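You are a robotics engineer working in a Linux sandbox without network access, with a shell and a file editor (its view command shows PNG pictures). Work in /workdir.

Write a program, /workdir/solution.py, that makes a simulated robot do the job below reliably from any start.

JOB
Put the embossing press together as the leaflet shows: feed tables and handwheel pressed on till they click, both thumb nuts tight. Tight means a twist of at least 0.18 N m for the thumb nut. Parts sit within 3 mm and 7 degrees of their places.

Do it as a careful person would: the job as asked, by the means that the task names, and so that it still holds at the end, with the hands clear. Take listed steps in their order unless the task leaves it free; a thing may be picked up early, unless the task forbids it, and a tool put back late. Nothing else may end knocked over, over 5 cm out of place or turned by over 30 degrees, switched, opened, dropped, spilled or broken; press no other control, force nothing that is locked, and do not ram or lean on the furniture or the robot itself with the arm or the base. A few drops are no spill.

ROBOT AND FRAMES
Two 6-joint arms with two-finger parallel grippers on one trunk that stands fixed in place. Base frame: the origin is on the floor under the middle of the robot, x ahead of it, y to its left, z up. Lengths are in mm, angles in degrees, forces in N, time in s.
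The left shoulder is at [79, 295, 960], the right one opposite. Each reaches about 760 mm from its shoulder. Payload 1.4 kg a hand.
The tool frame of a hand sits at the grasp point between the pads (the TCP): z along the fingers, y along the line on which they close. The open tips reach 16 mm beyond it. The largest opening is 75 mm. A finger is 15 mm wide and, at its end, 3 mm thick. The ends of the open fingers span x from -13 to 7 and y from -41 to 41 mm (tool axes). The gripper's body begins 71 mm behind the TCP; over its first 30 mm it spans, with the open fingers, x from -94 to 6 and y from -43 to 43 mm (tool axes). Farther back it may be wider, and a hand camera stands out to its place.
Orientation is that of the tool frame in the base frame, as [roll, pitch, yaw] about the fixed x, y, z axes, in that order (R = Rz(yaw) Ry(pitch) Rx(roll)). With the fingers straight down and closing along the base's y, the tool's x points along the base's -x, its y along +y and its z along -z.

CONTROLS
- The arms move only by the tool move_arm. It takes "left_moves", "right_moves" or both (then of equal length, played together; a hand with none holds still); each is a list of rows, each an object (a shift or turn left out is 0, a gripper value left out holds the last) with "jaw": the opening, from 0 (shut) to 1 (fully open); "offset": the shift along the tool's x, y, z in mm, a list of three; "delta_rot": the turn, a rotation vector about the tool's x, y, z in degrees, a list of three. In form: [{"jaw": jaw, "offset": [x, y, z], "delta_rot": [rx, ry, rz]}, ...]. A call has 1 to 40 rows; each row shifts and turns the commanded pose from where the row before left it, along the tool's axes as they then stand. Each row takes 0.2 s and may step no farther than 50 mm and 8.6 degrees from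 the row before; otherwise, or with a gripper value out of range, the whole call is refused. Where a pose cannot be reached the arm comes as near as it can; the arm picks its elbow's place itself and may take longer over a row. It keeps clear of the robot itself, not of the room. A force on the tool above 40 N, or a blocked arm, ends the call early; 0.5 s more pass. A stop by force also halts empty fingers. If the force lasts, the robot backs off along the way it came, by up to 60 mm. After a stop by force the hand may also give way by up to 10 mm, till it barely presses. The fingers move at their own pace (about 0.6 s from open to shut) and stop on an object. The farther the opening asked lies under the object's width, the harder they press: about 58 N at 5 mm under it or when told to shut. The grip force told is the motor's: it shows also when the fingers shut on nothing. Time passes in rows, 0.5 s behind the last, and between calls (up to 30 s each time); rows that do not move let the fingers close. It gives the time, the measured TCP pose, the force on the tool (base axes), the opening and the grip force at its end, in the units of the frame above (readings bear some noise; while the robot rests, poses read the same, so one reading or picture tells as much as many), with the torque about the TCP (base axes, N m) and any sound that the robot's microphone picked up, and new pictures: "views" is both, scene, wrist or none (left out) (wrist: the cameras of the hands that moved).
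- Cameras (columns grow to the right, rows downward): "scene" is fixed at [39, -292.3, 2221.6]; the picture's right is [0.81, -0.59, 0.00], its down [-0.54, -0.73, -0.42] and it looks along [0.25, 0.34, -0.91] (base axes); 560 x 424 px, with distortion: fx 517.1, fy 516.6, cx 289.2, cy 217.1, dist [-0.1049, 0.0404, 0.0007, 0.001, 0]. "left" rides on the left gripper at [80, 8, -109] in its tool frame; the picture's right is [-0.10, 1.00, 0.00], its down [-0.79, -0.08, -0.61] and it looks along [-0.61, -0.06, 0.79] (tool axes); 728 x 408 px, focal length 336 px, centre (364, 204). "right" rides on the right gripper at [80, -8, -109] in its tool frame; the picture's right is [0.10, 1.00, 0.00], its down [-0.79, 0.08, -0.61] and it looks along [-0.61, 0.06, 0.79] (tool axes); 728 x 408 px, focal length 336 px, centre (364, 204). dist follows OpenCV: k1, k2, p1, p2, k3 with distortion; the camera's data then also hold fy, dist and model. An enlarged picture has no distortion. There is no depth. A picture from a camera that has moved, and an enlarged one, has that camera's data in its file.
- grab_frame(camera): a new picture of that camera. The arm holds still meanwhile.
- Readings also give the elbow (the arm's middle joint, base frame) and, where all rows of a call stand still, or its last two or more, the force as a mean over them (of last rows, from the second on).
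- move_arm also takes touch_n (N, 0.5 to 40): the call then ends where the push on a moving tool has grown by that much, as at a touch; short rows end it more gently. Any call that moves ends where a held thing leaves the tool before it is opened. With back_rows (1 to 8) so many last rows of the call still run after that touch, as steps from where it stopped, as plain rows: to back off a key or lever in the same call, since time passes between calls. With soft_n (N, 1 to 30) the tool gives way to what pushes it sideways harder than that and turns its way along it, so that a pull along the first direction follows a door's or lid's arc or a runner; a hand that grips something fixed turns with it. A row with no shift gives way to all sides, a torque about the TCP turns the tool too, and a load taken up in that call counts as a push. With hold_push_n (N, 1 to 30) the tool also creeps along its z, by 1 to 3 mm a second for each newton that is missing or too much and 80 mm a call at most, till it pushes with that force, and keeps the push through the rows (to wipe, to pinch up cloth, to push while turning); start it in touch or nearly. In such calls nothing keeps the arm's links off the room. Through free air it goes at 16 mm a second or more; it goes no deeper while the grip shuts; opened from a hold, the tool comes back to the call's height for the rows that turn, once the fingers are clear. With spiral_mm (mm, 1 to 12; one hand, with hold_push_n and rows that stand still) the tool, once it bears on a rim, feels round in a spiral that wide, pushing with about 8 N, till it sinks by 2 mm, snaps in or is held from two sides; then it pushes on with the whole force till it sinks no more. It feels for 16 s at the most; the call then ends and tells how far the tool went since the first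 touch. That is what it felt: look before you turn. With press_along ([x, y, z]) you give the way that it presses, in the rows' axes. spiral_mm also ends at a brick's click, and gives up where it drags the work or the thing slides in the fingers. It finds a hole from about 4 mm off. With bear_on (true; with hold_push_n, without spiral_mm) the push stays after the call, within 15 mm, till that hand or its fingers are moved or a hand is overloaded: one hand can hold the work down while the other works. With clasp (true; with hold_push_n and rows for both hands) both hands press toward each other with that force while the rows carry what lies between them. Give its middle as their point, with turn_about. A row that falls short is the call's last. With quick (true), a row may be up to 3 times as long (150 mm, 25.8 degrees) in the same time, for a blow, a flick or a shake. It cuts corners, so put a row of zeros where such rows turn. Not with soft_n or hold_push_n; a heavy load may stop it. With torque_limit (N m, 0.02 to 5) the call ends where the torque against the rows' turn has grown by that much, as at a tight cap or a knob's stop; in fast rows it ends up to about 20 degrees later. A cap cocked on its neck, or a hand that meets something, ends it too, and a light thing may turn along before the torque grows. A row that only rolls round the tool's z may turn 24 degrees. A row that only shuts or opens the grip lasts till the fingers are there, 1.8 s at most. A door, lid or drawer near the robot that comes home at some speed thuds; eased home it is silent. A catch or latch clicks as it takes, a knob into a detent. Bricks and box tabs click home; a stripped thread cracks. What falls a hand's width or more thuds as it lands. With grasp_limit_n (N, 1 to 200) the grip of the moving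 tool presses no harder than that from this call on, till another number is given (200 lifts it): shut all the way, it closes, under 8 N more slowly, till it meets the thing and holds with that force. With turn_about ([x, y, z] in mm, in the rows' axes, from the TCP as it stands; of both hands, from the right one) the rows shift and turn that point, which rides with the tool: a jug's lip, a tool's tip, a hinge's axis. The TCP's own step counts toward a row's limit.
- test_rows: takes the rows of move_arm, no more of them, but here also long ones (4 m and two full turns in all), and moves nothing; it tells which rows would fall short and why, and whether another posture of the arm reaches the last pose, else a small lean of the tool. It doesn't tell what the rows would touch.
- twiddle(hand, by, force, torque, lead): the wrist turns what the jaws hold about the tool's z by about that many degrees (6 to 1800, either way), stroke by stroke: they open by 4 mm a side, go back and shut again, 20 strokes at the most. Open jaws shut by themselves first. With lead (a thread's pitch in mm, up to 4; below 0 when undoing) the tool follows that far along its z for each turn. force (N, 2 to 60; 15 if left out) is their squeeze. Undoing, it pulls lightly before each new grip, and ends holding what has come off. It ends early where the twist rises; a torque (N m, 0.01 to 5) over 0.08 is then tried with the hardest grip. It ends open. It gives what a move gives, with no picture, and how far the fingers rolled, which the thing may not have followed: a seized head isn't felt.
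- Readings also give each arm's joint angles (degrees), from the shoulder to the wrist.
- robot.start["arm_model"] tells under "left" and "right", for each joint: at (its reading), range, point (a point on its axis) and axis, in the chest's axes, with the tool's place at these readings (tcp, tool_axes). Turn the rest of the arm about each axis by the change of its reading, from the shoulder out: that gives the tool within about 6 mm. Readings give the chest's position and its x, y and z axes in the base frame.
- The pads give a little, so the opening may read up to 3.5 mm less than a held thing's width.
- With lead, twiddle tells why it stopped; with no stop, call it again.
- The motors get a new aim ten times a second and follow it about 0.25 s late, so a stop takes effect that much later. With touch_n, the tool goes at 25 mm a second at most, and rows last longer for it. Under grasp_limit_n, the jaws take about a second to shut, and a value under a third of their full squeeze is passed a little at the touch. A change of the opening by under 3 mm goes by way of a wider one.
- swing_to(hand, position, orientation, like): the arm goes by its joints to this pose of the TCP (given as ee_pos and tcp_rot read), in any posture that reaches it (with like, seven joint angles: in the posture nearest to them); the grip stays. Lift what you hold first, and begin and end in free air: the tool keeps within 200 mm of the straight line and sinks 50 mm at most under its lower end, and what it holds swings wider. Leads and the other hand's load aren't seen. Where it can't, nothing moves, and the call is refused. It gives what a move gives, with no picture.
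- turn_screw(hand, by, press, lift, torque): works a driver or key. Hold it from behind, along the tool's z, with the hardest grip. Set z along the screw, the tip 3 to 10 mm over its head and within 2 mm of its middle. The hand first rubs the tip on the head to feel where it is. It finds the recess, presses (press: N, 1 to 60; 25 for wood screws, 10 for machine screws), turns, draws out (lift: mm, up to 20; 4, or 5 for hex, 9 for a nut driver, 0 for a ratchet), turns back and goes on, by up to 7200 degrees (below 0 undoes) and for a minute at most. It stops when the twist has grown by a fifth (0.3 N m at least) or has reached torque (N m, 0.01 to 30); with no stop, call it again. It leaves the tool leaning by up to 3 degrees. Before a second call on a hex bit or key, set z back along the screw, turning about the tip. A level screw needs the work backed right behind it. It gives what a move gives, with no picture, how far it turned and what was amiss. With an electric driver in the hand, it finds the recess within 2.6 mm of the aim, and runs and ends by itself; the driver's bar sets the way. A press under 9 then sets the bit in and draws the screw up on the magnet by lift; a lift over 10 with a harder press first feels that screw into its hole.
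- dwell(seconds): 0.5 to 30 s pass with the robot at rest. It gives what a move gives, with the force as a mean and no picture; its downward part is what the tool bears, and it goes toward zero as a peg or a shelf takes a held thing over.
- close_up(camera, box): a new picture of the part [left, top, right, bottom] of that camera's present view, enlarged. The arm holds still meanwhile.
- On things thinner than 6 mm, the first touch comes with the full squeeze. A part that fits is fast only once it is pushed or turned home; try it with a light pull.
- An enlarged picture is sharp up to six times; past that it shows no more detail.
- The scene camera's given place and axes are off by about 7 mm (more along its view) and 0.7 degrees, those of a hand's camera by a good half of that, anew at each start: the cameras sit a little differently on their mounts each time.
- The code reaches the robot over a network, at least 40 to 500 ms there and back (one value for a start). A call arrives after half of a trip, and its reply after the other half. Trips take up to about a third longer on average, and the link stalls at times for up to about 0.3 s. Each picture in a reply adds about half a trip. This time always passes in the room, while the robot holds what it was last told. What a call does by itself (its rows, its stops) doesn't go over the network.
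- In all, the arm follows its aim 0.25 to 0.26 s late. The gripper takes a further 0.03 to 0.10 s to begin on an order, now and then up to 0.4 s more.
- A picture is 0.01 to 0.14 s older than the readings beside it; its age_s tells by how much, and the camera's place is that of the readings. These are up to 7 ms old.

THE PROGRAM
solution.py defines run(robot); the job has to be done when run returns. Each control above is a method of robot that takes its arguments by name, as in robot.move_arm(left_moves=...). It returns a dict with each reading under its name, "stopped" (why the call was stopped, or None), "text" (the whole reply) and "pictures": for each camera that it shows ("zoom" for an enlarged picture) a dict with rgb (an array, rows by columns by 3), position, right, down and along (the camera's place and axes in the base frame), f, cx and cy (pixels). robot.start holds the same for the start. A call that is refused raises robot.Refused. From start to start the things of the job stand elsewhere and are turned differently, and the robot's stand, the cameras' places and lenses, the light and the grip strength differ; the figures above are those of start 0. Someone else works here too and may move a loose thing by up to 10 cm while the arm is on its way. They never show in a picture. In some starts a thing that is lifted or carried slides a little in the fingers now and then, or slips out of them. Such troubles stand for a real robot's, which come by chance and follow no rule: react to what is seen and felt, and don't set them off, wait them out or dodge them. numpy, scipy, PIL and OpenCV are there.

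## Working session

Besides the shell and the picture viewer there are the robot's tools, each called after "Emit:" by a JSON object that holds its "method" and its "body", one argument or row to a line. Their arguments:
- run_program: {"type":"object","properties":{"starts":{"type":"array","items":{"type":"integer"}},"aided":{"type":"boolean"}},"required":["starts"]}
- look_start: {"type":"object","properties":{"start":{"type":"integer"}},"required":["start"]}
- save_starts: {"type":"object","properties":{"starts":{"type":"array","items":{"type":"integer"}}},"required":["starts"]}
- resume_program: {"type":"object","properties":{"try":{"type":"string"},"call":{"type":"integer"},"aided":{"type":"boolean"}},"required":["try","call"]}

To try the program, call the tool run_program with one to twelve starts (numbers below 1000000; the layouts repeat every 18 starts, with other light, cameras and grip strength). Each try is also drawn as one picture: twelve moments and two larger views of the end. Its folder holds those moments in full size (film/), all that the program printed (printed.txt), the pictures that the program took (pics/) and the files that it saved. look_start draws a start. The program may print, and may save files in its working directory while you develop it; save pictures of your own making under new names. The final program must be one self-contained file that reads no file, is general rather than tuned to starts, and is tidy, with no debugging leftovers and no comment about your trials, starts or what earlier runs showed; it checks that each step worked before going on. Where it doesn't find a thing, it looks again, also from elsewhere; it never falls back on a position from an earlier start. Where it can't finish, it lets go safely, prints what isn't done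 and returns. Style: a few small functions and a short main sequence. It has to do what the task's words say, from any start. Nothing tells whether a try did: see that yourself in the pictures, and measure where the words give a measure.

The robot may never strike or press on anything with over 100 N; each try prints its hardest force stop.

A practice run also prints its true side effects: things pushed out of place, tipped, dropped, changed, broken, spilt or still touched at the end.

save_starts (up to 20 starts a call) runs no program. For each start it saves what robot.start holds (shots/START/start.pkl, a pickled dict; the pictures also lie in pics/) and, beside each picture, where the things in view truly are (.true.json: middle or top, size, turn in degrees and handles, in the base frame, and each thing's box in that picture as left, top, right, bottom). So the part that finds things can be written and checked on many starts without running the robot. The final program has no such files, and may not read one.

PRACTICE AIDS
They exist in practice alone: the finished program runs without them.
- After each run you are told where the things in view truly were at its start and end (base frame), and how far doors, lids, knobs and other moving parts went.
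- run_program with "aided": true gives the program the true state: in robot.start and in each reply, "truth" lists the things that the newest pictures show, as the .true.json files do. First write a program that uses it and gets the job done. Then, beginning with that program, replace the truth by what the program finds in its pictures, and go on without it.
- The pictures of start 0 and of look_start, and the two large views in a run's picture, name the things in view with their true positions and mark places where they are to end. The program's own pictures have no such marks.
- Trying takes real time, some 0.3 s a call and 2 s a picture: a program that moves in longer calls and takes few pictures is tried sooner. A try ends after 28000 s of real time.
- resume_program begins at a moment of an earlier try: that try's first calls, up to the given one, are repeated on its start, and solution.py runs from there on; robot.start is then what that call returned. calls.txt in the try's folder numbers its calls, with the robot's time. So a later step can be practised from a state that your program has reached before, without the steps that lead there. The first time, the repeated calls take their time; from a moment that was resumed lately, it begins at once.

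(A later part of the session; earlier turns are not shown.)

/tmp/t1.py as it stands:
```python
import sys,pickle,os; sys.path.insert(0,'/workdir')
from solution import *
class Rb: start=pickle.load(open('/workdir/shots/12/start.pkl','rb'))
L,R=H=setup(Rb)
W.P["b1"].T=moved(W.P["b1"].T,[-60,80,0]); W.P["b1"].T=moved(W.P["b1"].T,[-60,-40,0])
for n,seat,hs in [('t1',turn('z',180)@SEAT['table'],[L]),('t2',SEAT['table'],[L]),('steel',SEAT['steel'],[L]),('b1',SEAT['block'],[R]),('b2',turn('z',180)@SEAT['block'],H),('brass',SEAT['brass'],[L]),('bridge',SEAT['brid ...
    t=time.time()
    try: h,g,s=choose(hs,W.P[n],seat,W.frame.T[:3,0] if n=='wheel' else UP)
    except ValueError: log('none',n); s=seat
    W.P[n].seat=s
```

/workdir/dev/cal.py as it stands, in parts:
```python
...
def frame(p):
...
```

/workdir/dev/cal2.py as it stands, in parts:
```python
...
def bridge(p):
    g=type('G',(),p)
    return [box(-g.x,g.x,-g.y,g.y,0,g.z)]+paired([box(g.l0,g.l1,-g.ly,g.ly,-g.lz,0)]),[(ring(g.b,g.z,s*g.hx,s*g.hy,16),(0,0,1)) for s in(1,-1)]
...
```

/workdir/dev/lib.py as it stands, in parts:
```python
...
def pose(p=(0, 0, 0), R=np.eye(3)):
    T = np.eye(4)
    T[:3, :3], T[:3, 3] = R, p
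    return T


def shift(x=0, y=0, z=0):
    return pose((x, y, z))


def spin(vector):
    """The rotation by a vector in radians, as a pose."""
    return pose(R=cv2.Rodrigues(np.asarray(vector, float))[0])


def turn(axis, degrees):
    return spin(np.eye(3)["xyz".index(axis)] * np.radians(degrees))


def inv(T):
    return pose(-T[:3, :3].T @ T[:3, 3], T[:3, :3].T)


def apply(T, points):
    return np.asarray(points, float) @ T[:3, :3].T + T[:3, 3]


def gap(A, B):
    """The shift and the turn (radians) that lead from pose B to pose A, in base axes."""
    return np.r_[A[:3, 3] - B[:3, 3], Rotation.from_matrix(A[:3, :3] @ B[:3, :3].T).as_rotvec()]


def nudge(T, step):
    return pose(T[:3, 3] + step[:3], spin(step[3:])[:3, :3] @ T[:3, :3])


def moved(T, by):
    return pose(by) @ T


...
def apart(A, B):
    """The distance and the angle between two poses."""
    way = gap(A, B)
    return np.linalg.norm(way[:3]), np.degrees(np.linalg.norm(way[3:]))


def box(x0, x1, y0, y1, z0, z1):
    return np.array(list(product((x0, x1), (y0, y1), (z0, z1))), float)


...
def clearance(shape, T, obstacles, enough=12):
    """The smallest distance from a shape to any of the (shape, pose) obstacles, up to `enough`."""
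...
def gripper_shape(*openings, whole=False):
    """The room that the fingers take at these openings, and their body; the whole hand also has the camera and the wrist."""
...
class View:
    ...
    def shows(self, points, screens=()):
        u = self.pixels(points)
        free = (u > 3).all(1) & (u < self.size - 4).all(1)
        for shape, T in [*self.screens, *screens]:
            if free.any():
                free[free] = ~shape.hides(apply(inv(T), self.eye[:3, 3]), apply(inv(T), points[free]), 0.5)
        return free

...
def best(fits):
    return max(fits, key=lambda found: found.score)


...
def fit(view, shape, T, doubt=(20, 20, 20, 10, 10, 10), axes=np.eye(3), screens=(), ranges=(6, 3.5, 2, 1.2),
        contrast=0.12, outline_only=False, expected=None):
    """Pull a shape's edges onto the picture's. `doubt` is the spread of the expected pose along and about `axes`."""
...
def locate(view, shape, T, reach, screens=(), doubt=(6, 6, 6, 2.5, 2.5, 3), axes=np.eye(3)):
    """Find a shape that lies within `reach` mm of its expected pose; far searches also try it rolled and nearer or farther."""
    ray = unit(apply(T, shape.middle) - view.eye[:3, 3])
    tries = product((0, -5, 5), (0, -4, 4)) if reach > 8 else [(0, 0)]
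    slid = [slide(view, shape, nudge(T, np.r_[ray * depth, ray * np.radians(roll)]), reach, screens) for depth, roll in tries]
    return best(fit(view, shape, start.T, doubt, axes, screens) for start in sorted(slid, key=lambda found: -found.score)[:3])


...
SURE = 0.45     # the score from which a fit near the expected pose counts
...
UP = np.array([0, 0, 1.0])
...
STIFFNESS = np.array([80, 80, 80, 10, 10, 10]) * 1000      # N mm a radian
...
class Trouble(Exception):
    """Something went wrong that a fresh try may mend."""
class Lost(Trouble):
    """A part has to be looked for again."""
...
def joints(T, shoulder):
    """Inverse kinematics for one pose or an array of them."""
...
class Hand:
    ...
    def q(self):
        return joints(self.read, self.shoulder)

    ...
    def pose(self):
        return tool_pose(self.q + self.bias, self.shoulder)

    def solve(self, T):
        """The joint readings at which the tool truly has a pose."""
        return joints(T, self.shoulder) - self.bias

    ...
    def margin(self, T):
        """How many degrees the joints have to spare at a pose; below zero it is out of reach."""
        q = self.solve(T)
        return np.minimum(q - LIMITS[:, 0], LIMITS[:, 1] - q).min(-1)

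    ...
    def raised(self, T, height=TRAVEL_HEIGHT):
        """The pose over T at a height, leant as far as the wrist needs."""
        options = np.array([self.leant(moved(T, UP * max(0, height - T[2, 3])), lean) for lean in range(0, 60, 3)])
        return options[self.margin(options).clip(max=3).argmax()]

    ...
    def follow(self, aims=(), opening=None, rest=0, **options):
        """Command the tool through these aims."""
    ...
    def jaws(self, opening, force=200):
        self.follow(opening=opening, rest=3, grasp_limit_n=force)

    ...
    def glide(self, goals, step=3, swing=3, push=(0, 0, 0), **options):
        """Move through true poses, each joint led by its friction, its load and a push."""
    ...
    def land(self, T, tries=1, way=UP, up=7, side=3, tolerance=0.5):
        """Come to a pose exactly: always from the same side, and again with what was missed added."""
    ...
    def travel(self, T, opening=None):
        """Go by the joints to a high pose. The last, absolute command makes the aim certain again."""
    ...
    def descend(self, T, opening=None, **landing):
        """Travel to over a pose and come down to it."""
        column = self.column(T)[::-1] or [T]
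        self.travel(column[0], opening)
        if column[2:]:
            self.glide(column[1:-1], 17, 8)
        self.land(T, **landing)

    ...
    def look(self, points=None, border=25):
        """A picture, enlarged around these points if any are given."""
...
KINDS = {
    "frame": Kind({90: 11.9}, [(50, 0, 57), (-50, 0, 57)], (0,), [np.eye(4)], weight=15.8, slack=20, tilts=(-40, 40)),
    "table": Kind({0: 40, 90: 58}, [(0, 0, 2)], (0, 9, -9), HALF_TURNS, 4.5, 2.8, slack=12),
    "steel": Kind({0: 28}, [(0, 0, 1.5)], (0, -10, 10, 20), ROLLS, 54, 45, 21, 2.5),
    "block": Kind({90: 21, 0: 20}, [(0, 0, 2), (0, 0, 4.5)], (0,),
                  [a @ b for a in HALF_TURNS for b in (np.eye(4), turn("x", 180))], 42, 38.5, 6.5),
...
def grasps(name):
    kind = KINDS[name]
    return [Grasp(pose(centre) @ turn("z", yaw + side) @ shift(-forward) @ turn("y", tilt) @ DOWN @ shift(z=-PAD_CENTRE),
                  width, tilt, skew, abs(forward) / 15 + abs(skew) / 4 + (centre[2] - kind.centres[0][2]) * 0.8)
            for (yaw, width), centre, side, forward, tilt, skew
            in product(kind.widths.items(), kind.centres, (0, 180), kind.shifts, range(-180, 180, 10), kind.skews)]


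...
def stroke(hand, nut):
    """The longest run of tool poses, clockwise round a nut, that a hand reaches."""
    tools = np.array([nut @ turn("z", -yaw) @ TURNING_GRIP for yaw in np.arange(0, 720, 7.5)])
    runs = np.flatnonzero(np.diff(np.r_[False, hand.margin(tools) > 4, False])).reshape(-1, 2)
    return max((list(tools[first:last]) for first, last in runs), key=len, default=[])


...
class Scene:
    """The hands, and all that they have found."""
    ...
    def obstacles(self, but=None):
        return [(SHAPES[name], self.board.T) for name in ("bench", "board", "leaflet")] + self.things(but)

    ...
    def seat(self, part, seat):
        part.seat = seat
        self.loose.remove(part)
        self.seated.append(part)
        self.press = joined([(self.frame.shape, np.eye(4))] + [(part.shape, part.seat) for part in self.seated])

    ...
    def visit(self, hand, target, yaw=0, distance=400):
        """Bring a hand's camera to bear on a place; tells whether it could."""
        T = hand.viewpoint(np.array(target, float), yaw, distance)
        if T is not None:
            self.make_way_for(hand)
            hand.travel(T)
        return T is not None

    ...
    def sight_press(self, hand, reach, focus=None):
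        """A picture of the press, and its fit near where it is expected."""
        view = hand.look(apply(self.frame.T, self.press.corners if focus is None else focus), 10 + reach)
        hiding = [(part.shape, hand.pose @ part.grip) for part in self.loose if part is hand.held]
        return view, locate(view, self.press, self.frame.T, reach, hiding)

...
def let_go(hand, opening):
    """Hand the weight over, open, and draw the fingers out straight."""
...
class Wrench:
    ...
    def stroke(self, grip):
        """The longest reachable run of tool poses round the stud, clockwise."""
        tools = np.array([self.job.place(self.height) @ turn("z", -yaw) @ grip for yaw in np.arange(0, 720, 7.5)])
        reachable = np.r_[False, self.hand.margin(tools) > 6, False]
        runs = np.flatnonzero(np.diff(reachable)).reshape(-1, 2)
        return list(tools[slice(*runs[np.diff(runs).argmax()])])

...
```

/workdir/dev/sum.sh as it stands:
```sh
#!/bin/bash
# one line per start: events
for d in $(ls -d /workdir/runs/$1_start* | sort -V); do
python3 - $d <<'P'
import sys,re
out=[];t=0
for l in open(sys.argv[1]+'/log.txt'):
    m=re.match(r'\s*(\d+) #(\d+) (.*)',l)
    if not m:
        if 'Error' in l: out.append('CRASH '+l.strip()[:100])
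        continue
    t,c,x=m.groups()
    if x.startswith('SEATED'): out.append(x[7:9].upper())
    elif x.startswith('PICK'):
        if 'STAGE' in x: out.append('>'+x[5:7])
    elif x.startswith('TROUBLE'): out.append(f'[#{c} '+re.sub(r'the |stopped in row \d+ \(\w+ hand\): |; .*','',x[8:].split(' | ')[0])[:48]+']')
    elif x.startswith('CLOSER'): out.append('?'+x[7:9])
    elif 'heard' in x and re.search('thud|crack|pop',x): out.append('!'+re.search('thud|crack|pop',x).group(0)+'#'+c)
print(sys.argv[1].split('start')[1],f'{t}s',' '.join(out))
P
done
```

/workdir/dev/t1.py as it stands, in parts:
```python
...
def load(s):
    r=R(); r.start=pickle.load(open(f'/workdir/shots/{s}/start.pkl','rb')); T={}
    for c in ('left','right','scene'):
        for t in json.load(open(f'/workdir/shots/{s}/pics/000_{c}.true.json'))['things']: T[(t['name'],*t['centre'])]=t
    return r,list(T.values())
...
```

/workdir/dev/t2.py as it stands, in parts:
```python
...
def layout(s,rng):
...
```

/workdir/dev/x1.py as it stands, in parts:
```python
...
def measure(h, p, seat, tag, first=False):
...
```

```bash
cd /workdir/runs && dev=../dev; bash $dev/sum.sh 018; grep -n -B4 -A1 'stopped\|held up' 018_start1/log.txt | cut -c1-230 | head -40; grep -n -B5 'held up' 018_start8/log.txt | cut -c1-230 | head -14; grep -h 'held width' 01[678]_start*/log.txt | sed 's/.*q \[//' | awk '{print int($3)}' | sort -n | head -30 | tr '\n' ' '
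```

```text
0 1425s ?ta ?ta ?bl ?ta ?ta ?ta ?ta ?ta ?ta ?ta ?ta ?ta ?ta ?ta TA TA >fr ST BL BL [#377 brass does not sit right] BR BR NU [#659 nut lies otherwise than it seemed] NU [#812 wheel is not where it was] ?wh WH
1 839s ?wh ?ta ?bl ?bl ?ta ?ta ?ta ?ta ?ta ?ta ?ta ?bl >fr TA TA ST BL [#366 right arm stopped: force on tool passed its limi] [#402 right arm stopped: force on tool passed its limi] [#403 right arm stopped: force on tool passed its limi] [#404 right arm stopped: force on tool passed its limi] [#406 right arm stopped: force on tool passed its limi] [#448 right arm stopped: force on tool passed its limi] [#483 right arm stopped: force on tool passed its limi] [#484 right arm stopped: force on tool passed its limi]
4 1990s ?wh ?bl ?br >fr TA TA ST BL BL BR BR [#387 nut does not go in] NU NU [#755 wheel does not go in] [#774 wheel is not where it was] ?wh [#875 wheel does not go in] [#894 wheel is not where it was] ?wh ?wh [#1017 wheel does not go in] [#1036 wheel is not where it was] ?wh >wh WH
5 2605s ?nu ?br ?wh ?wh ?wh TA TA ST BL [#280 block lies otherwise than it seemed] BL BR BR NU NU >wh [#719 wheel is not where it was] ?wh [#773 wheel is not in press] ?wh ?wh [#865 no wheel was found] ?wh ?wh ?wh [#953 no wheel was found] ?wh ?wh ?wh [#1048 no wheel was found] ?wh [#1130 no wheel was found] ?wh ?wh ?wh ?wh [#1224 no wheel was found] ?wh ?wh [#1315 no wheel was found] ?wh ?wh ?wh
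6 2474s ?wh >fr TA TA ST BL [#195 block is not where it was] BL BR BR NU NU [#551 wheel is not where it was] ?wh [#611 wheel is not in press] ?wh ?wh ?wh ?wh [#726 no wheel was found] ?wh ?wh ?wh ?wh [#833 no wheel was found] ?wh ?wh ?wh ?wh ?wh [#951 no wheel was found] ?wh ?wh ?wh ?wh [#1067 no wheel was found] ?wh ?wh ?wh ?wh [#1176 no wheel was found] ?wh ?wh ?wh [#1278 no wheel was found] ?wh ?wh ?wh ?wh [#1386 no wheel was found] ?wh ?wh ?wh ?wh
8 1356s ?wh ?wh ?br ?wh ?wh >fr TA TA ST BL >bl BL BR BR NU [#459 nut lies otherwise than it seemed] NU [#608 right hand is held up] WH
295-   608 #361   gauge block grip moved [-0.2  0.1  0.6 -0.1 -0.8 -0.4] in seat axes [-3.2  6.8 51.   0.3 -0.8  0.4] relerr[-0.2 -0.4 -2.2] w 20.5
296-   615 #364     land right [-1.2  0.4  6.6  0.5 -0.3 -0.2]
297-   615 #365 locate frame 5 0.67 1049 moved [ 2.1  1.9 -3.9 -0.5  0.9  0. ] true[463.0, 47.0, 814.0] y106.0 t0 err[-2.3 -2.  -0.4] o153_l_frame 0.3s
298-   615 #365   gauge block grip moved [-0.2  0.   0.3 -0.1  0.3 -0.2] in seat axes [-2.4  2.9 41.1 -0.3  0.   0.4] relerr[ 0.  -0.7 -3.4] w 20.4
299:   618 #366    !! stopped stopped in row 5 (right hand): the force on the tool passed its limit at 40 N (the readings are from after the stop); the commanded pose is now the measured one
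300-   618 #366     land right [-3.2 -2.3  1.6 -0.8  2.1  0.7]
301:   618 #366 TROUBLE the right arm stopped: stopped in row 5 (right hand): the force on the tool passed its limit at 40 N (the readings are from after the stop); the commanded pose is now the measured one | follow < glide < lan
302-   629 #372     land right [ 0.3  0.5  6.1  0.6 -0.1 -0.1]
--
322-   675 #397   gauge block grip moved [-0.1 -0.   0.2  0.   0.4  0.1] in seat axes [-1.7  3.5 40.8  0.8  0.1 -0.3] relerr[ 0.2 -0.3 -2.4] w 20.6
323-   682 #400     land right [ 0.7  0.6  0.5  0.3 -0.1  0. ]
324-   682 #401 locate frame 5 0.66 1061 moved [ 1.1  0.3  1.  -0.2  0.   0. ] true[463.0, 47.0, 814.0] y106.0 t0 err[-0.7 -1.4  5.3] o159_l_frame 0.2s
325-   682 #401   gauge block grip moved [ 0.   0.  -0.1 -0.1 -0.4  0. ] in seat axes [-0.6  2.3 42.9 -0.3  0.1 -0.1] relerr[-0.3 -0.1 -2.3] w 20.6
326:   684 #402    !! stopped stopped in row 5 (right hand): the force on the tool passed its limit at 40 N (the readings are from after the stop); the commanded pose is now the measured one
327-   684 #402     land right [-8.4 -6.9 -0.5 -1.8  2.6  0.2]
328:   684 #402 TROUBLE the right arm stopped: stopped in row 5 (right hand): the force on the tool passed its limit at 40 N (the readings are from after the stop); the commanded pose is now the measured one | follow < glide < lan
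329:   686 #403    !! stopped stopped in row 4 (right hand): the force on the tool passed its limit at 40 N (the readings are from after the stop); the commanded pose is now the measured one
330:   686 #403 TROUBLE the right arm stopped: stopped in row 4 (right hand): the force on the tool passed its limit at 40 N (the readings are from after the stop); the commanded pose is now the measured one | follow < glide < fre
331:   688 #404    !! stopped stopped in row 4 (right hand): the force on the tool passed its limit at 40 N (the readings are from after the stop); the commanded pose is now the measured one
332:   688 #404 TROUBLE the right arm stopped: stopped in row 4 (right hand): the force on the tool passed its limit at 40 N (the readings are from after the stop); the commanded pose is now the measured one | follow < glide < fre
333:   691 #406    !! stopped stopped in row 2 (right hand): the force on the tool passed its limit at 40 N (the readings are from after the stop); the commanded pose is now the measured one
334:   691 #406 TROUBLE the right arm stopped: stopped in row 2 (right hand): the force on the tool passed its limit at 40 N (the readings are from after the stop); the commanded pose is now the measured one | follow < glide < ris
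335-   703 #412     land right [ 0.8  0.5  0.8  0.1 -0.  -0. ]
--
360-   760 #445 locate frame 5 0.65 1054 moved [ 0.1  0.5 -0.6 -0.4  0.4 -0. ] true[463.0, 47.0, 814.0] y106.0 t0 err[-3.  -2.5  1.3] o166_l_frame 0.2s
361-   760 #445   gauge block grip moved [-0.7  0.4  1.2 -0.1 -0.2 -0.4] in seat axes [-0.9 -0.7 36.9 -0.5  0.   0.4] relerr[ 0.2 -1.8 -3.7] w 20.3
362-   762 #446     height 47.72
363-   762 #446     height 47.72
364:   764 #448    !! stopped stopped in row 3 (right hand): the force on the tool passed its limit at 40 N (the readings are from after the stop); the commanded pose is now the measured one
365-   764 #448     land right [-7.6 -6.7 18.1 -1.1  1.6  0.4]
366:   764 #448 TROUBLE the right arm stopped: stopped in row 3 (right hand): the force on the tool passed its limit at 40 N (the readings are from after the stop); the commanded pose is now the measured one | follow < glide < lan
367-   777 #454     land right [ 1.3  1.4  6.9  0.6 -0.1  0.2]
--
387-   822 #478   gauge block grip moved [-0.   0.1  0.1  0.   0.3 -0.3] in seat axes [-1.6  3.8 41.9  0.8 -0.1  0.3] relerr[ 0.3 -0.  -3.3] w 20.4
388-   829 #481     land right [ 0.1  1.8  1.   0.4  0.  -0. ]
389-   829 #482 locate frame 5 0.66 1049 moved [-1.3 -0.6 -2.3 -0.4  0.5  0.1] true[463.0, 47.0, 814.0] y106.0 t0 err[-2.8 -2.6  2.6] o172_l_frame 0.3s
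390-   829 #482   gauge block grip moved [-0.2  0.   0.3 -0.3  0.1  0.1] in seat axes [-1.9 -0.1 45.3 -0.5 -0.2 -0.1] relerr[ 0.8 -2.4 -2.2] w 20.4
391:   831 #483    !! stopped stopped in row 5 (right hand): the force on the tool passed its limit at 40 N (the readings are from after the stop); the commanded pose is now the measured one
392-   831 #483     land right [-12.6  -8.7  -7.7  -2.3   3.6   0.4]
393:   831 #483 TROUBLE the right arm stopped: stopped in row 5 (right hand): the force on the tool passed its limit at 40 N (the readings are from after the stop); the commanded pose is now the measured one | follow < glide < lan
572-  1273 #599     land right [ 0.3  0.2  2.   0.  -0.2 -0.1]
573-  1273 #600 locate wheel 18 0.67 188 moved [ 7.7 -3.5 -2.5 -1.  -2.  -0.5] true[390.0, -195.0, 790.0] y180.0 t90 err[-16.    2.   -2.8] o177_l_wheel 0.2s
574-  1276 #601     land right [ 1.   1.1  1.4  0.4 -0.2 -0.2]
575-  1278 #602    held width 46.8 grip [ 1.8  0.  -1.2  0.   0.   0. ] q [  6.7  20.  130.2  17.5  -7.5  97.6]
576-  1292 #608     land right [ 0.4  2.6 17.8  0.6 -0.8  0. ]
577:  1292 #608 TROUBLE the right hand is held up | land < descend < approach < install < persist
40 42 43 46 49 50 51 53 53 54 55 56 56 57 57 58 61 61 61 61 62 72 76 78 79 80 80 81 85 88 
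```

```bash
cd /workdir/dev && cat > z4.py <<'E'
from t2 import layout
from t1 import *
for s,kind,at,Fn in ((16,'block',619,(475,-60,-60)),(3,'block',552,(425,-36,-60)),(16,'bridge',620,(475,-60,-60))):
    H,B,F,P=layout(s,np.random.default_rng(s)); r,tr=load(s); sc=Scene(r); sc.board.T=B; sc.frame.T=shift(*Fn[:2],766.8)@turn('z',Fn[2])
    print([t for t in tr if abs(t['centre'][0]-at)<1 and kind in t['name']])
    sc.loose=[p for p in P if p.kind not in ('table','steel')]
    p=[p for p in sc.loose if p.kind==kind and abs(p.T[0,3]-at)<3][0]
    for h in sc.hands:
      for g in grasps(kind):
        if g.cost>1 and kind=='block': continue
        for st in KINDS[kind].stances[:1]:
            T=p.T@st@g.take; q=h.solve(T)
            if q[2]>15 and abs(q[5])<118 and T[2,2]<-0.4:
                names=['bench','board','leaflet','frame']+[x.kind for x in sc.loose if x is not p]
                c=[(n,round(c_,1)) for n,o in zip(names,sc.obstacles(p)) for c_ in [clearance(gripper_shape(g.width,g.opening,whole=True),T,[o],7)] if c_<3]
                print(s,h.side,g.width,g.tilt,g.skew,'elbow',np.array([h.solve(moved(T,UP*z))[2] for z in (0,18,42)]),'roll',round(q[5]),'side lean',round(np.degrees(np.arcsin(T[2,1]))),[(n,float(x)) for n,x in c])
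E
python3 z4.py
```

```text
[{'name': 'bearing block', 'centre': [619.0, -38.0, 775.0], 'size': [21.0, 20.0, 19.0], 'yaw': 6.0, 'tilt': 0, 'foot_top_z': [766.0, 785.0], 'box': [357, 183, 366, 192]}]
16 left 20 -60 0 elbow [58.1 58.2 57.6] roll -27 side lean 0 [('bench', -18.6), ('board', -2.0), ('frame', -13.5), ('nut', 0.3)]
16 left 20 -50 0 elbow [38.6 37.5 34.8] roll -31 side lean 0 [('board', 1.4), ('frame', -8.1)]
16 right 20 -60 0 elbow [87.1 87.3 87. ] roll 13 side lean 0 [('bench', -18.6), ('board', -2.0), ('frame', -13.5), ('nut', 0.3)]
16 right 20 -50 0 elbow [75.3 74.9 73.9] roll 15 side lean 0 [('board', 1.4), ('frame', -8.1)]
16 right 20 -40 0 elbow [57.5 56.4 54.3] roll 17 side lean 0 [('board', 1.7)]
[{'name': 'bearing block', 'centre': [552.0, -349.0, 770.0], 'size': [21.0, 20.0, 19.0], 'yaw': -113.0, 'tilt': 30, 'foot_top_z': [757.0, 783.0], 'box': [394, 334, 405, 347]}]
3 right 21 -70 0 elbow [129.5 129.9 130.1] roll 32 side lean 27 [('bench', -23.8), ('board', -2.5)]
3 right 21 -60 0 elbow [122.8 122.8 122.4] roll 31 side lean 27 [('bench', -4.8), ('board', -2.9)]
3 right 21 -50 0 elbow [113.5 113.2 112.3] roll 28 side lean 27 [('bench', -4.6), ('board', 2.9)]
3 right 21 -40 0 elbow [101.7 101.1  99.9] roll 24 side lean 27 [('bench', -4.4)]
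3 right 21 -30 0 elbow [87.1 86.3 84.8] roll 20 side lean 27 [('bench', -4.0)]
3 right 21 -20 0 elbow [68.6 67.6 65.7] roll 15 side lean 27 [('bench', -3.4)]
3 right 21 -10 0 elbow [39.9 38.1 34.3] roll 10 side lean 27 [('bench', -2.9)]
3 right 20 -20 0 elbow [30.9 27.6 15.4] roll 96 side lean -11 [('bench', 1.8)]
3 right 20 -10 0 elbow [38.6 36.9 33.2] roll 93 side lean -11 [('bench', 1.6)]
3 right 20 0 0 elbow [42.7 41.8 39.7] roll 90 side lean -11 [('bench', 1.3)]
3 right 20 10 0 elbow [44.4 44.3 43.4] roll 87 side lean -11 [('bench', -9.2)]
3 right 20 20 0 elbow [44.  44.8 44.9] roll 84 side lean -11 [('bench', -27.0)]
3 right 20 30 0 elbow [41.  42.8 44.2] roll 80 side lean -11 [('bench', -44.3)]
3 right 20 -30 0 elbow [42.8 42.1 40.2] roll -91 side lean 11 [('bench', -22.4)]
3 right 20 -20 0 elbow [41.7 40.3 37.3] roll -86 side lean 11 [('bench', -0.9)]
3 right 20 -10 0 elbow [37.8 35.5 30.7] roll -83 side lean 11 [('bench', -0.7)]
3 right 20 0 0 elbow [29.9 25.7 13.8] roll -80 side lean 11 [('bench', -0.2)]
[{'name': 'bridge bar', 'centre': [620.0, -145.0, 778.0], 'size': [128.0, 44.0, 20.0], 'yaw': -90.0, 'tilt': 0, 'foot_top_z': [768.0, 788.0], 'box': [370, 189, 413, 225]}]
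16 right 43.8 20 -20 elbow [43.3 41.5 37.8] roll 118 side lean 0 [('wheel', -6.8)]
16 right 43.8 30 -20 elbow [55.7 54.9 53.1] roll 117 side lean 0 [('wheel', -7.6)]
16 right 43.8 40 -20 elbow [63.7 63.5 62.6] roll 118 side lean 0 [('board', 0.4), ('wheel', -7.7)]
16 right 43.8 -60 -20 elbow [70.4 70.  69. ] roll -49 side lean 0 [('bench', -10.7), ('nut', -0.3), ('wheel', 0.6)]
16 right 43.8 -50 -20 elbow [60.6 59.6 57.7] roll -53 side lean 0 []
16 right 43.8 -40 -20 elbow [47.1 45.2 41.6] roll -55 side lean 0 []
```

```bash
cd /workdir/runs && grep -h '  sight \(steel\|brass\|bridge\|block\)' 01[678]_start*/log.txt | sed 's/merit [0-9.]* in seat axes//; s/o[0-9]*_s_.*//' | cut -c12-120 | sort -k2,2 | awk '{$1="";print}' | cut -c1-95
```

```text
 block 0.43 89 in seat axes [ 0.8 0.1 -0.8 0.2 0.1 0.7] relerr[ 1.5 -3.2 -38.3]
 block 0.5 88 in seat axes [-1.1 -0.8 0.9 -0.2 0.2 -0.3] relerr[ -1.7 -1.6 -38.3]
 block 0.5 90 [-0.3 -0.2 0. -0. -0.5 0.2] relerr[-0.2 0.1 -1.4]
 block 0.68 150 [ 0.4 -0.5 -0.3 0.1 1. 1. ] relerr[-0.1 -0.5 -3.7]
 block 0.74 143 [ 0.3 0.1 -0.5 -0.3 0. -0. ] relerr[ 0.7 0.5 -1.9]
 block 0.74 148 [-0.1 -0. 0.4 0.1 0.4 -1.6] relerr[ 0.1 -0.6 -1. ]
 block 0.79 128 [ 0.6 0.8 -0.2 -0.4 1. 0.3] relerr[ 0.8 0.2 -1.6]
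 block 0.8 159 [-0.2 0.7 2. 0.3 -0.9 -0.3] relerr[0.5 1.7 0.9]
 block 0.84 105 [-0.6 -0.2 -0.5 -0.1 -0.2 -0.4] relerr[ 1.2 0.3 -2. ]
 block 0.85 120 [-0.7 -0.1 -0.4 -0. -0.2 -0.1] relerr[-0.4 0.2 -2. ]
 block 0.87 77 [-0.1 0.4 -0.5 -0.1 -0. 0.1] relerr[ 0.6 -0.1 -1.9]
 block 0.88 150 [-0.6 -0.5 -1.7 -0. 0.3 -0.1] relerr[ 0.2 -0.3 -3.1]
 block 0.93 156 [-0.4 -0.4 -0.9 -0.1 0.2 -0. ] relerr[-0.4 0.5 -2. ]
 brass 0.75 215 [-1.1 0.4 2.8 0.5 1.8 -0. ] relerr[-0.4 0.4 -0.3]
 brass 0.76 213 [-1.9 -0.1 1.2 0.3 0.4 0.2] relerr[-0.2 -0.3 -0.8]
 brass 0.8 192 [-1.8 0.5 1.1 0.3 0.2 -0. ] relerr[-0.4 -0.8 -0.4]
 brass 0.84 191 [ 0.8 -0.5 2.7 -0.3 -2.2 -0. ] relerr[ 1.1 0. -0. ]
 brass 0.84 212 [-1.6 0.6 0.9 0.3 0.2 0. ] relerr[-1. -0. -1.]
 brass 0.88 176 [-2. 0.4 1.2 0.2 0.6 0.1] relerr[-1.3 0.8 -0.8]
 bridge 0.74 206 [ 0. 0.7 -1. -0.2 -0.4 0.1] relerr[ 0.3 1.4 -2.4]
 bridge 0.77 209 [ 0.7 -1.3 1.2 0.4 -0.3 -0.3] relerr[ 1.2 -0.9 0.3]
 bridge 0.77 226 [ 0.2 -0.6 2.1 0.6 1.6 0.2] relerr[-0.3 -0. 0.7]
 bridge 0.78 217 [ 0. -1.2 1.3 0.3 -0.2 0.1] relerr[ 0.1 -1.9 -0.4]
 bridge 0.84 199 [-0.6 -1.6 0.6 0.5 0.3 0.1] relerr[ 0.6 -0.9 -0.6]
 steel 0.75 191 in seat axes [-0.9 0.3 0.9 0. 0.6 -0. ] relerr[-1.7 -1.4 -1.1]
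 steel 0.75 248 in seat axes [ 0.6 0.4 2.2 -0.2 -1.1 -0.1] relerr[1.5 1.6 0.5]
 steel 0.78 242 [ 0.5 0.3 1.8 0.1 -0.9 0. ] relerr[1.3 1.5 0.1]
 steel 0.8 150 in seat axes [-2. 0.4 1.4 0.2 0.5 -0.1] relerr[-2.8 0. -0.6]
 steel 0.8 175 [-1.1 -0.2 1.5 0.1 0.5 0. ] relerr[-1.4 0.2 -0.1]
 steel 0.81 151 [ 2. 0. 2.1 0.1 -0.7 0. ] relerr[ 1. -1.2 0.3]
 steel 0.81 182 in seat axes [-2. 0.5 1.8 0.1 0.6 0.3] relerr[-1.4 -0.9 -0.2]
 steel 0.81 190 in seat axes [-1.9 0.4 1.5 0.2 0.7 0.1] relerr[-1.5 -1.3 -0.4]
 steel 0.82 190 [-1.3 0.3 2.2 0.2 0.5 -0.1] relerr[-1.5 -0.5 0.3]
 steel 0.82 191 [-1.3 -0.2 1.9 0.2 0.5 0.2] relerr[-1.6 -1.6 -0. ]
 steel 0.85 185 in seat axes [-1.9 0.4 2.2 0.1 0.4 0.1] relerr[-3.7 -1. 0.1]
 steel 0.86 177 [-1.6 0.5 1.5 0.1 0.5 -0.1] relerr[-1.8 0.7 -0.6]
```

```bash
cd /workdir && cat > src/80_fitting.py <<'E'


# ---------------------------------------------------------------- putting parts in

TIGHT = 0.42        # N m as read at the wrist, whose own friction is up to 0.1
LIGHT_GRIP = 8      # N: enough to run a nut down, too little to strip it
ASIDE = [(0, 0), (1.2, 0), (-1.2, 0), (0, 1.2), (0, -1.2), (2.4, 0), (-2.4, 0), (0, 0)]


class Fitting:
    """A part on its way into its seat."""

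    def __init__(self, scene, move):
        self.scene, self.hand, self.part, self.grasp, self.seat = scene, move.hand, move.part, move.grasp, move.seat
        self.kind = KINDS[self.part.kind]
        self.level = 0      # how high over its seat the part stands once it is let go

    @property
    def way(self):
        return self.scene.frame.T[:3, :3] @ self.kind.way

    def place(self, height):
        """The part's pose at a height over its seat."""
        return moved(self.scene.frame.T @ self.seat, self.way * height)

    def tool(self, height):
        return self.place(height) @ inv(self.part.grip)

    def height(self, T=None):
        """How far a pose, or else the held part, is from the seat along the way in."""
        return gap(self.hand.pose @ self.part.grip if T is None else T, self.place(0))[:3] @ self.way

    def gauge(self, reach=5):
        """Measure in one picture how the part sits in the fingers and where the press stands."""
        scene, hand, shape = self.scene, self.hand, self.part.shape
        press, held, axes = [(scene.press, scene.frame.T)], hand.pose @ self.part.grip, hand.pose[:3, :3]
        view = hand.look(np.vstack([apply(held, shape.corners), apply(scene.frame.T, box(-60, 60, -50, 50, 12, 70))]), reach)
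        starts = [(0, 0, 0), (2.5, 2, 0), (-2.5, -2, 0), (2, -2.5, 0), (-2, 2.5, 0)] + [(0, 0, 7), (0, 0, -7)] * (reach > 8)
        found = best(fit(view, shape, nudge(held, np.r_[axes @ (x, 0, z), axes[:, 1] * np.radians(tilt)]), (3, 1, 3, 1.5, 6, 2.5),
                         axes, press, (8, 4, 2, 1.2), expected=held) for x, z, tilt in starts)
        frame = locate(view, scene.press, scene.frame.T, reach, [(shape, found.T)])
        if found.score < 0.4 or frame.score < 0.4:
            raise Trouble(f"the {self.part.kind} can't be made out over the press")
        self.part.grip, scene.frame.T = inv(hand.pose) @ found.T, frame.T

    def approach(self):
        """Bring the part to just short of the press, with a look on the way down."""
        def short():
            return moved(self.tool(self.kind.entry + 13), UP * 25 * (1 - self.way[2]))

        self.hand.travel(self.hand.raised(short()))
        found = self.scene.sight_press(self.hand, 18)[1]
        if found.score > SURE + 0.05 and found.count > 300:
            self.scene.frame.T = found.T
        self.hand.descend(short())
        self.gauge(18)
        if self.hand.margin(self.tool(self.kind.release), STRETCHED) < 0:
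            raise Trouble(f"the {self.part.kind} has shifted in the fingers")

    def hover(self, goal):
        """Come to a pose that depends on the measurements, until these agree."""
        for _ in range(3):
            self.hand.land(goal(), 3, self.way, up=6)
            self.gauge()
            miss = gap(goal(), self.hand.pose)[:3]
            if np.linalg.norm(miss - self.way * (miss @ self.way)) < 1:
                return

    def back_out(self, height):
        self.hand.glide([moved(self.hand.pose, self.way * max(0, height - self.height()))], 4)

    def peck(self):
        """Lower the part lightly, a little to one side each time that it meets the rim. Yields each time that it is in."""
        for ahead, across in ASIDE:
            y = self.hand.pose[:3, 1]
            aside = ahead * np.cross(self.way, y) + across * y
            self.hover(lambda: moved(self.tool(self.kind.entry + 2.5), aside))
            self.hand.glide([moved(self.tool(self.kind.sunk - 3), aside)], 2, push=-1.5 * self.way)
            if self.height() < self.kind.sunk:
                yield
            self.back_out(self.kind.entry + 3)
        raise Trouble(f"the {self.part.kind} does not go in")

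    def press(self):
        """Push harder and harder until it clicks."""
        here = self.hand.pose
        for force in (3, 6, 9, 13, 18):
            if not self.hand.clicked:
                self.hand.glide([here] * 3, push=-force * self.way, rest=1)

    def holds(self):
        """Pull lightly; tells whether the press holds the part."""
        here = self.hand.pose
        self.hand.glide([moved(here, 4 * self.way)], 2, push=1.5 * self.way, rest=1)
        return gap(self.hand.pose, here)[:3] @ self.way < 2.5

    def draw_out(self):
        """Take the held part clear of the press; tells whether it came."""
        if apart(self.hand.pose, self.tool(0))[0] < self.kind.entry + 8:
            if self.hand.clicked or self.holds():
                return False
            self.back_out(self.kind.entry + 13)
        return True

    def release(self):
        self.level = self.height() * (self.part.kind == "nut")
        let_go(self.hand, min(75, self.grasp.width + self.kind.slack))

    def sight(self, reach, doubt=(2, 2, 3, 2, 2, 2), focus=None):
        """Look at the press and at the part that has been let go in it. Gives its pose if it shows."""
        scene, turns = self.scene, (0, 10, 20) if self.part.kind == "nut" else (0,)
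        view, frame = scene.sight_press(self.hand, reach, focus)
        if frame.score > 0.4 and frame.count > 150:
            scene.frame.T = frame.T
        found = best(fit(view, self.part.shape, self.place(self.level + up) @ turn("z", yaw), doubt, screens=[(scene.press, scene.frame.T)])
                     for up, yaw in product((0, 3), turns))
        return found.T if found.score > 0.4 and found.count > 40 else None

    def sightings(self):
        """The poses in which the part shows, from where the hand is and then from other sides."""
        seen = False
        for yaw in (None, -70, 0, 70):
            if yaw is None or self.scene.visit(self.hand, self.place(0)[:3, 3], yaw * self.hand.sign, 260):
                T = self.sight(5 if apart(self.hand.pose, self.place(0))[0] < 70 else 18)
                if T is not None:
                    self.part.T, seen = T, True
                    yield T
        if not seen:
            raise Lost(self.part, f"the {self.part.kind} is not in the press")


def insert_table(job):
    next(job.peck())
    job.release()


def click_table(job):
    """Press it home from above with the fingertips."""
    hand = job.hand
    for _ in range(2):
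        if not hand.clicked:
            top = moved(job.place(0) @ job.grasp.T, UP * 20.2)
            hand.jaws(6)
            hand.descend(moved(top, UP * 4), tries=2, tolerance=1.5)
            hand.glide([top], 2)
            job.press()
            hand.glide([moved(top, UP * 20)], 4)
    if not hand.clicked:
        next(job.sightings())
        raise Misfit("the feed table does not click")


def insert_roller(job):
    """Lead it in with its near end low, so that its collars find their way between the uprights."""
    def dipped(height, back, degrees=6):
        T = job.place(height)
        near = T[:3, 0] * np.sign(T[:3, 0] @ job.hand.pose[:3, 0])
        end = T[:3, 3] + 43 * near
        return pose(end - back * near) @ spin(np.cross(UP, near) * np.radians(degrees)) @ pose(-end) @ job.tool(height)

    entry = job.kind.entry
    for _ in range(3):
        job.hover(lambda: dipped(entry + 2, 3))
        job.hand.glide([dipped(entry - 8, 3), dipped(entry - 9, -2.5)], 2)
        job.hand.glide([dipped(entry - 20, -2, 4), job.tool(job.kind.release + 1)], 4)
        job.gauge()
        if job.height() < job.kind.release + 6 and apart(job.hand.pose, job.tool(0))[1] < 4:
            return job.release()
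        job.back_out(entry + 6)
    raise Trouble(f"the {job.part.kind} roller does not go in")


def insert_loosely(job):
    """A bearing block or the bridge."""
    for _ in job.peck():
        job.hand.glide([job.tool(job.kind.release)], 4)
        if job.height() < job.kind.release + 4:
            return job.release()


def confirm(job):
    """See that a part that nothing holds sits in its place, and a roller level."""
    for T in islice(job.sightings(), 2):
        slope = np.degrees(abs(T[:3, 0] @ job.way)) * (job.part.kind in ("steel", "brass"))
        if apart(T, job.place(0))[0] < 3.3 and slope < 1.5:
            return
    raise Misfit(f"the {job.part.kind} does not sit right")


def start_nut(job):
    """Turn it on its stud until the thread has taken it."""
    hand = job.hand
    for _ in job.peck():
        tools = np.array([job.place(job.height()) @ turn("z", -yaw) @ inv(job.part.grip) for yaw in np.arange(0, 300, 7.5)])
        tools = list(tools[:max(2, np.argmax(hand.margin(tools, STRETCHED) < 5))])
        hand.glide(tools[1:], 20, 8, push=-1.5 * UP, rest=1)
        here = hand.pose
        if job.holds():
            hand.glide([here] * 2)
            job.level = job.height()
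            job.part.T, job.part.grip, hand.held = hand.pose @ job.part.grip, None, None
            return
        hand.glide([moved(here, 8 * UP)])
        hand.glide([moved(T, 8 * UP) for T in tools[::-1]], 20, 8)


def wind_back(job):
    """Open, go back to the start of a stroke and look how high the nut stands. Gives the stroke."""
    hand, opening = job.hand, job.grasp.width + job.kind.slack
    if apart(hand.pose, job.place(job.level))[0] > 25:
        job.level = job.height(next(job.sightings()))
        hand.descend(nut_stroke(job)[0], opening)
    hand.jaws(opening)
    tools = nut_stroke(job)
    hand.glide([T for T in tools[::-1] if hand.solve(T)[5] < hand.q[5]] or tools[:1], 20, 8)
    hand.trim += 0.5 * (hand.solve(tools[0]) - hand.q)
    T = job.sight(8, (0.5, 0.5, 3, 2, 2, 10), apply(job.place(0), box(-35, 35, -35, 35, -40, 15)))
    if T is None:
        raise Trouble("the thumb nut does not show on its stud")
    job.level, job.part.T = job.height(T), T
    return nut_stroke(job)


def nut_stroke(job):
    tools = stroke(job.hand, job.place(job.level))
    if len(tools) < 4:
        raise Trouble("the thumb nut is out of reach")
    return tools


def tighten(job):
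    """Turn slowly with the full grip; tells whether the twist came up."""
    hand, stud = job.hand, job.place(0)
    hand.jaws(0)
    while hand.torque[2] < TIGHT:
        degrees = np.clip((TIGHT + 0.05 - hand.torque[2]) / np.radians(STIFFNESS[5] / 1000), 0.7, 2.5)
        aim = stud @ turn("z", -degrees) @ inv(stud) @ hand.aim
        if joints(aim, hand.shoulder)[5] > 60 or apart(aim, hand.read)[1] > 12:
            return False
        hand.follow([aim], rest=1)
    hand.glide([hand.pose] * 2)
    return True


def drive_nut(job):
    """Run it down with a light grip, stroke by stroke, and tighten it by measure."""
    hand = job.hand
    for _ in range(30):
        before, tools = job.level, wind_back(job)
        hand.glide(tools[:1] * 2)
        if before - job.level > 0.3 or job.level > 2:
            hand.jaws(0, LIGHT_GRIP)
            hand.glide(tools[1:], 20, 8, push=-UP, rest=1)
        elif tighten(job):
            hand.jaws(job.grasp.width + job.kind.slack)
            return hand.glide([moved(hand.pose, 30 * UP)], 4)
    raise Trouble("the thumb nut does not get tight")


def insert_wheel(job):
    """Slide it onto the stub and push until it clicks."""
    for _ in job.peck():
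        job.hand.glide([job.tool(0)], 2)
        job.press()
        if job.hand.clicked:
            return job.release()


def confirm_click(job):
    if not job.hand.clicked:
        raise Lost(job.part, f"the {job.part.kind} has not clicked")
E
grep -n "def tighten" -A14 dev/src_018/80_fitting.py | head -5; grep -h -A70 'PICK nut' runs/018_start8/log.txt | head -0; grep -n '      f 1 None' runs/018_start8/log.txt | cut -c1-140 | awk 'NR%2==0' | head -24
```

```text
220:    def tighten(self):
221-        """Turn slowly with the full grip; tells whether the twist came up."""
222-        hand, stud = self.hand, self.job.place(0)
223-        hand.jaws(0)
224-        for _ in range(60):
381:   891 #436       f 1 None tq [-0.03, 0.07, 0.27] z 875.03 roll -104.25 lag [ 3.  -0.3  6.5  0.5 -0.5 -1.8] w 26.0
383:   893 #438       f 1 None tq [-0.2, 0.07, 0.3] z 874.95 roll -102.63 lag [ 3.4 -0.9  6.5  0.3 -0.5 -2.2] w 26.0
385:   896 #440       f 1 None tq [-0.22, 0.34, 0.29] z 874.98 roll -100.6 lag [ 3.8 -1.6  6.4  0.2 -0.4 -2. ] w 26.1
387:   898 #442       f 1 None tq [0.0, 0.05, 0.38] z 874.89 roll -99.2 lag [ 4.  -1.9  6.5  0.2 -0.6 -2.4] w 26.1
389:   901 #444       f 1 None tq [0.1, -0.03, 0.35] z 874.87 roll -97.88 lag [ 3.9 -2.1  6.5  0.2 -0.6 -2.5] w 26.1
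391:   903 #446       f 1 None tq [0.06, -0.01, 0.38] z 874.95 roll -96.66 lag [ 4.  -2.8  6.4  0.1 -0.6 -2.9] w 26.1
393:   906 #448       f 1 None tq [-0.06, -0.05, 0.39] z 874.95 roll -95.22 lag [ 4.2 -3.1  6.4  0.1 -0.7 -2.9] w 26.1
395:   908 #450       f 1 None tq [-0.04, -0.16, 0.43] z 875.04 roll -93.91 lag [ 4.1 -3.6  6.3  0.  -0.8 -3. ] w 26.1
537:  1217 #563       f 1 None tq [0.28, -0.07, 0.16] z 874.25 roll -90.82 lag [-1.5 -4.5 -1.9  0.7 -0.1 -6.7] w 25.9
539:  1220 #565       f 1 None tq [0.19, -0.31, 0.2] z 873.57 roll -87.1 lag [-0.8 -4.7 -1.3  0.6 -0.1 -6.8] w 25.9
541:  1222 #567       f 1 None tq [0.1, 0.12, 0.21] z 873.62 roll -84.11 lag [-0.7 -5.4 -1.5  0.4 -0.2 -7. ] w 25.9
543:  1225 #569       f 1 None tq [0.38, -0.14, 0.27] z 873.68 roll -81.68 lag [-0.8 -6.5 -1.6  0.4 -0.3 -7.5] w 25.8
545:  1227 #571       f 1 None tq [0.27, -0.22, 0.26] z 873.8 roll -79.0 lag [-1.1 -6.8 -1.8  0.3 -0.2 -7.4] w 25.9
547:  1230 #573       f 1 None tq [0.41, -0.43, 0.28] z 873.78 roll -77.07 lag [-1.1 -7.2 -1.8  0.2 -0.3 -7.6] w 25.8
549:  1232 #575       f 1 None tq [-0.29, 0.57, 0.32] z 873.8 roll -75.01 lag [-1.  -7.2 -1.9 -0.  -0.2 -7.4] w 25.8
551:  1235 #577       f 1 None tq [-0.3, 0.49, 0.36] z 873.75 roll -73.46 lag [-1.  -7.5 -1.9 -0.2 -0.2 -7.5] w 25.8
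553:  1237 #579       f 1 None tq [-0.29, 0.66, 0.35] z 873.68 roll -71.64 lag [-1.1 -8.  -1.9 -0.2 -0.  -7.6] w 25.8
555:  1240 #581       f 1 None tq [0.31, -0.43, 0.33] z 873.51 roll -70.56 lag [-0.8 -8.1 -1.7 -0.1 -0.1 -8.1] w 25.8
557:  1242 #583       f 1 None tq [0.33, -0.47, 0.38] z 873.58 roll -69.32 lag [-1.2 -8.6 -1.9 -0.2 -0.1 -8.4] w 25.7
559:  1245 #585       f 1 None tq [0.33, -0.49, 0.38] z 873.47 roll -67.78 lag [-1.3 -8.9 -1.8 -0.1 -0.1 -8.4] w 25.7
561:  1247 #587       f 1 None tq [-0.07, 0.41, 0.42] z 873.56 roll -65.77 lag [-1.3 -9.3 -2.  -0.4  0.1 -7.8] w 25.7
563:  1250 #589       f 1 None tq [0.04, 0.29, 0.41] z 873.63 roll -64.55 lag [-1.4 -9.5 -2.1 -0.5  0.1 -8.1] w 25.7
```

```bash
cd /workdir && sed -n '496,537p' runs/018_start8/log.txt | grep -v locate | cut -c1-150; sed -n '563,568p' runs/018_start8/log.txt | cut -c1-150
```

```text
  1128 #532       f 25 None tq [0.05, 0.03, 0.1] z 873.41 roll 94.19 lag [ 2.8  1.  -2.7  1.4 -1.  -5.4] w 27.2
  1130 #533       f 0 44 tq [0.0, 0.13, -0.01] z 873.47 roll 94.25 lag [ 0.6 -0.7 -2.9  1.  -0.5 -5.3] w 43.8
  1136 #534       f 25 None tq [0.0, -0.03, -0.04] z 876.6 roll -94.33 lag [ 3.2 -1.9 -2.3  1.  -0.6 -4.9] w 43.8
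  1136 #535   sight nut 0.68 174 merit 0.57 in seat axes [ 0.   0.6  2.8 -0.   0.7 19.1] relerr[ 1.2  0.1 -0.9] o166_s_nut
  1136 #535     height 2.84
  1138 #536       f 2 None tq [0.01, 0.03, 0.0] z 875.72 roll -93.8 lag [ 4.3 -2.7 -2.3  0.9 -1.  -5.4] w 43.8
  1141 #537       f 0 0 tq [-0.03, 0.02, 0.0] z 874.27 roll -93.64 lag [ 4.1 -2.8 -0.8  1.  -1.2 -5.3] w 26.4
  1147 #538       f 25 None tq [-0.02, 0.09, 0.01] z 872.83 roll 94.14 lag [ 4.8  0.4 -3.   1.1 -1.  -5.7] w 26.7
  1148 #539       f 0 44 tq [0.03, -0.02, 0.02] z 873.03 roll 94.45 lag [ 2.5 -1.5 -3.3  0.8 -0.7 -5.5] w 43.8
  1154 #540       f 25 None tq [0.03, 0.03, -0.03] z 874.73 roll -93.79 lag [ 2.6 -3.5 -1.4  1.1 -0.5 -4.7] w 43.8
  1154 #541   sight nut 0.66 174 merit 0.55 in seat axes [ 0.   0.6  2.2 -0.   0.6 10. ] relerr[ 1.1 -0.  -0.5] o168_s_nut
  1154 #541     height 2.16
  1157 #542       f 2 None tq [-0.01, -0.03, -0.04] z 874.63 roll -94.1 lag [ 2.2 -3.9 -1.4  1.  -0.5 -5.3] w 43.8
  1160 #543       f 0 0 tq [0.08, -0.08, -0.04] z 873.12 roll -94.13 lag [ 2.4 -3.5  0.2  1.1 -0.8 -5.3] w 26.9
  1166 #544       f 25 None tq [0.02, -0.02, 0.08] z 872.81 roll 94.19 lag [ 4.4  1.2 -3.   1.4 -1.2 -5.8] w 26.2
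  1168 #545       f 0 44 tq [0.01, 0.01, 0.05] z 873.24 roll 94.47 lag [ 3.5  0.3 -3.5  1.2 -1.  -5.5] w 43.5
  1174 #546       f 25 None tq [-0.04, -0.12, -0.04] z 875.84 roll -93.92 lag [ 2.5 -2.3 -2.6  1.  -0.6 -4.8] w 43.5
  1174 #547   sight nut 0.65 174 merit 0.55 in seat axes [0.  0.6 1.8 0.  0.7 9.9] relerr[ 1.3  0.  -0.9] o170_s_nut
  1174 #547     height 1.8
  1176 #548       f 2 None tq [-0.07, 0.1, -0.03] z 872.86 roll -93.99 lag [ 0.9 -2.6 -4.6  0.8 -0.3 -4.7] w 43.5
  1179 #549       f 0 0 tq [-0.01, -0.08, -0.03] z 872.69 roll -94.34 lag [ 1.6 -2.1 -4.4  0.9 -0.4 -5. ] w 27.1
  1185 #550       f 25 None tq [-0.06, 0.03, 0.03] z 873.05 roll 94.4 lag [ 3.8  1.7 -4.7  1.4 -0.9 -5.4] w 26.6
  1187 #551       f 0 44 tq [0.04, 0.0, 0.02] z 873.51 roll 94.43 lag [-1.1 -1.4 -5.5  0.7  0.2 -5.3] w 43.6
  1192 #552       f 25 None tq [-0.01, -0.06, -0.05] z 873.48 roll -93.83 lag [ 3.2 -1.8 -1.5  1.4 -0.9 -4.7] w 43.6
  1192 #553   sight nut 0.64 174 merit 0.52 in seat axes [0.2 0.5 1.3 0.2 0.5 8.8] relerr[ 1.3  0.1 -0.5] o172_s_nut
  1192 #553     height 1.3
  1195 #554       f 2 None tq [-0.06, 0.03, -0.02] z 873.74 roll -94.29 lag [ 3.2 -1.3  9.2  1.9 -1.7 -5. ] w 43.6
  1197 #555       f 0 0 tq [-0.01, -0.02, -0.02] z 873.93 roll -94.22 lag [ 4.2 -1.3  9.   1.9 -1.7 -5. ] w 27.2
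  1204 #556       f 25 None tq [0.04, 0.01, 0.13] z 872.77 roll 93.51 lag [ 3.6  1.3 -4.3  1.7 -1.  -6.4] w 26.9
  1205 #557       f 0 44 tq [-0.01, 0.02, 0.1] z 873.25 roll 94.33 lag [ 1.1  0.  -4.9  1.3 -0.6 -5.5] w 43.9
  1211 #558       f 25 None tq [-0.02, -0.04, -0.08] z 873.36 roll -94.14 lag [ 1.6 -2.7 -1.4  1.1 -0.6 -5. ] w 43.9
  1211 #559   sight nut 0.67 174 merit 0.55 in seat axes [ 0.2  0.5  1.   0.1  0.6 16.1] relerr[ 1.4  0.1 -0.7] o174_s_nut
  1211 #559     height 1.02
  1213 #560       f 2 None tq [0.03, -0.06, 0.02] z 873.95 roll -93.71 lag [ 0.5 -2.6 -1.4  1.2 -0.5 -5.4] w 43.9
  1215 #561       f 0 0 tq [-0.62, 0.4, 0.01] z 873.95 roll -93.61 lag [-0.8 -3.4 -1.5  1.  -0.2 -5.3] w 25.9
  1216 #562       f 1 None tq [-0.04, 0.03, 0.17] z 874.29 roll -92.34 lag [-1.4 -4.4 -1.9  0.9 -0.  -6.5] w 25.9
  1217 #563       f 1 None tq [0.28, -0.07, 0.16] z 874.25 roll -90.82 lag [-1.5 -4.5 -1.9  0.7 -0.1 -6.7] w 25.9
  1250 #589       f 1 None tq [0.04, 0.29, 0.41] z 873.63 roll -64.55 lag [-1.4 -9.5 -2.1 -0.5  0.1 -8.1] w 25.7
  1251 #590       f 1 None tq [0.2, -0.21, 0.43] z 873.54 roll -64.07 lag [-1.4 -9.7 -2.  -0.5  0.1 -8.4] w 25.7
  1252 #591       f 2 None tq [-0.34, 0.34, 0.02] z 873.61 roll -63.99 lag [ 1.  -4.9 -2.   0.8 -0.7 -5.7] w 25.7
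  1254 #592       f 0 44 tq [-0.07, 0.08, -0.04] z 872.91 roll -63.94 lag [-1.2 -5.7 -1.5  0.5 -0.  -5.6] w 43.6
  1257 #593       f 8 None tq [0.04, -0.06, 0.03] z 902.48 roll -63.92 lag [ 1.5 -3.  -1.2  1.  -0.5 -5.5] w 43.6
  1257 #594 locate frame 5 0.5 1079 moved [ 0.6  1.4 -1.1  0.3 -0.2 -0.3] true[434.0, 5.0, 814.0] y-45.0 t0 err[-15.3   6.    2.5] o175_l_frame 0.4s
```

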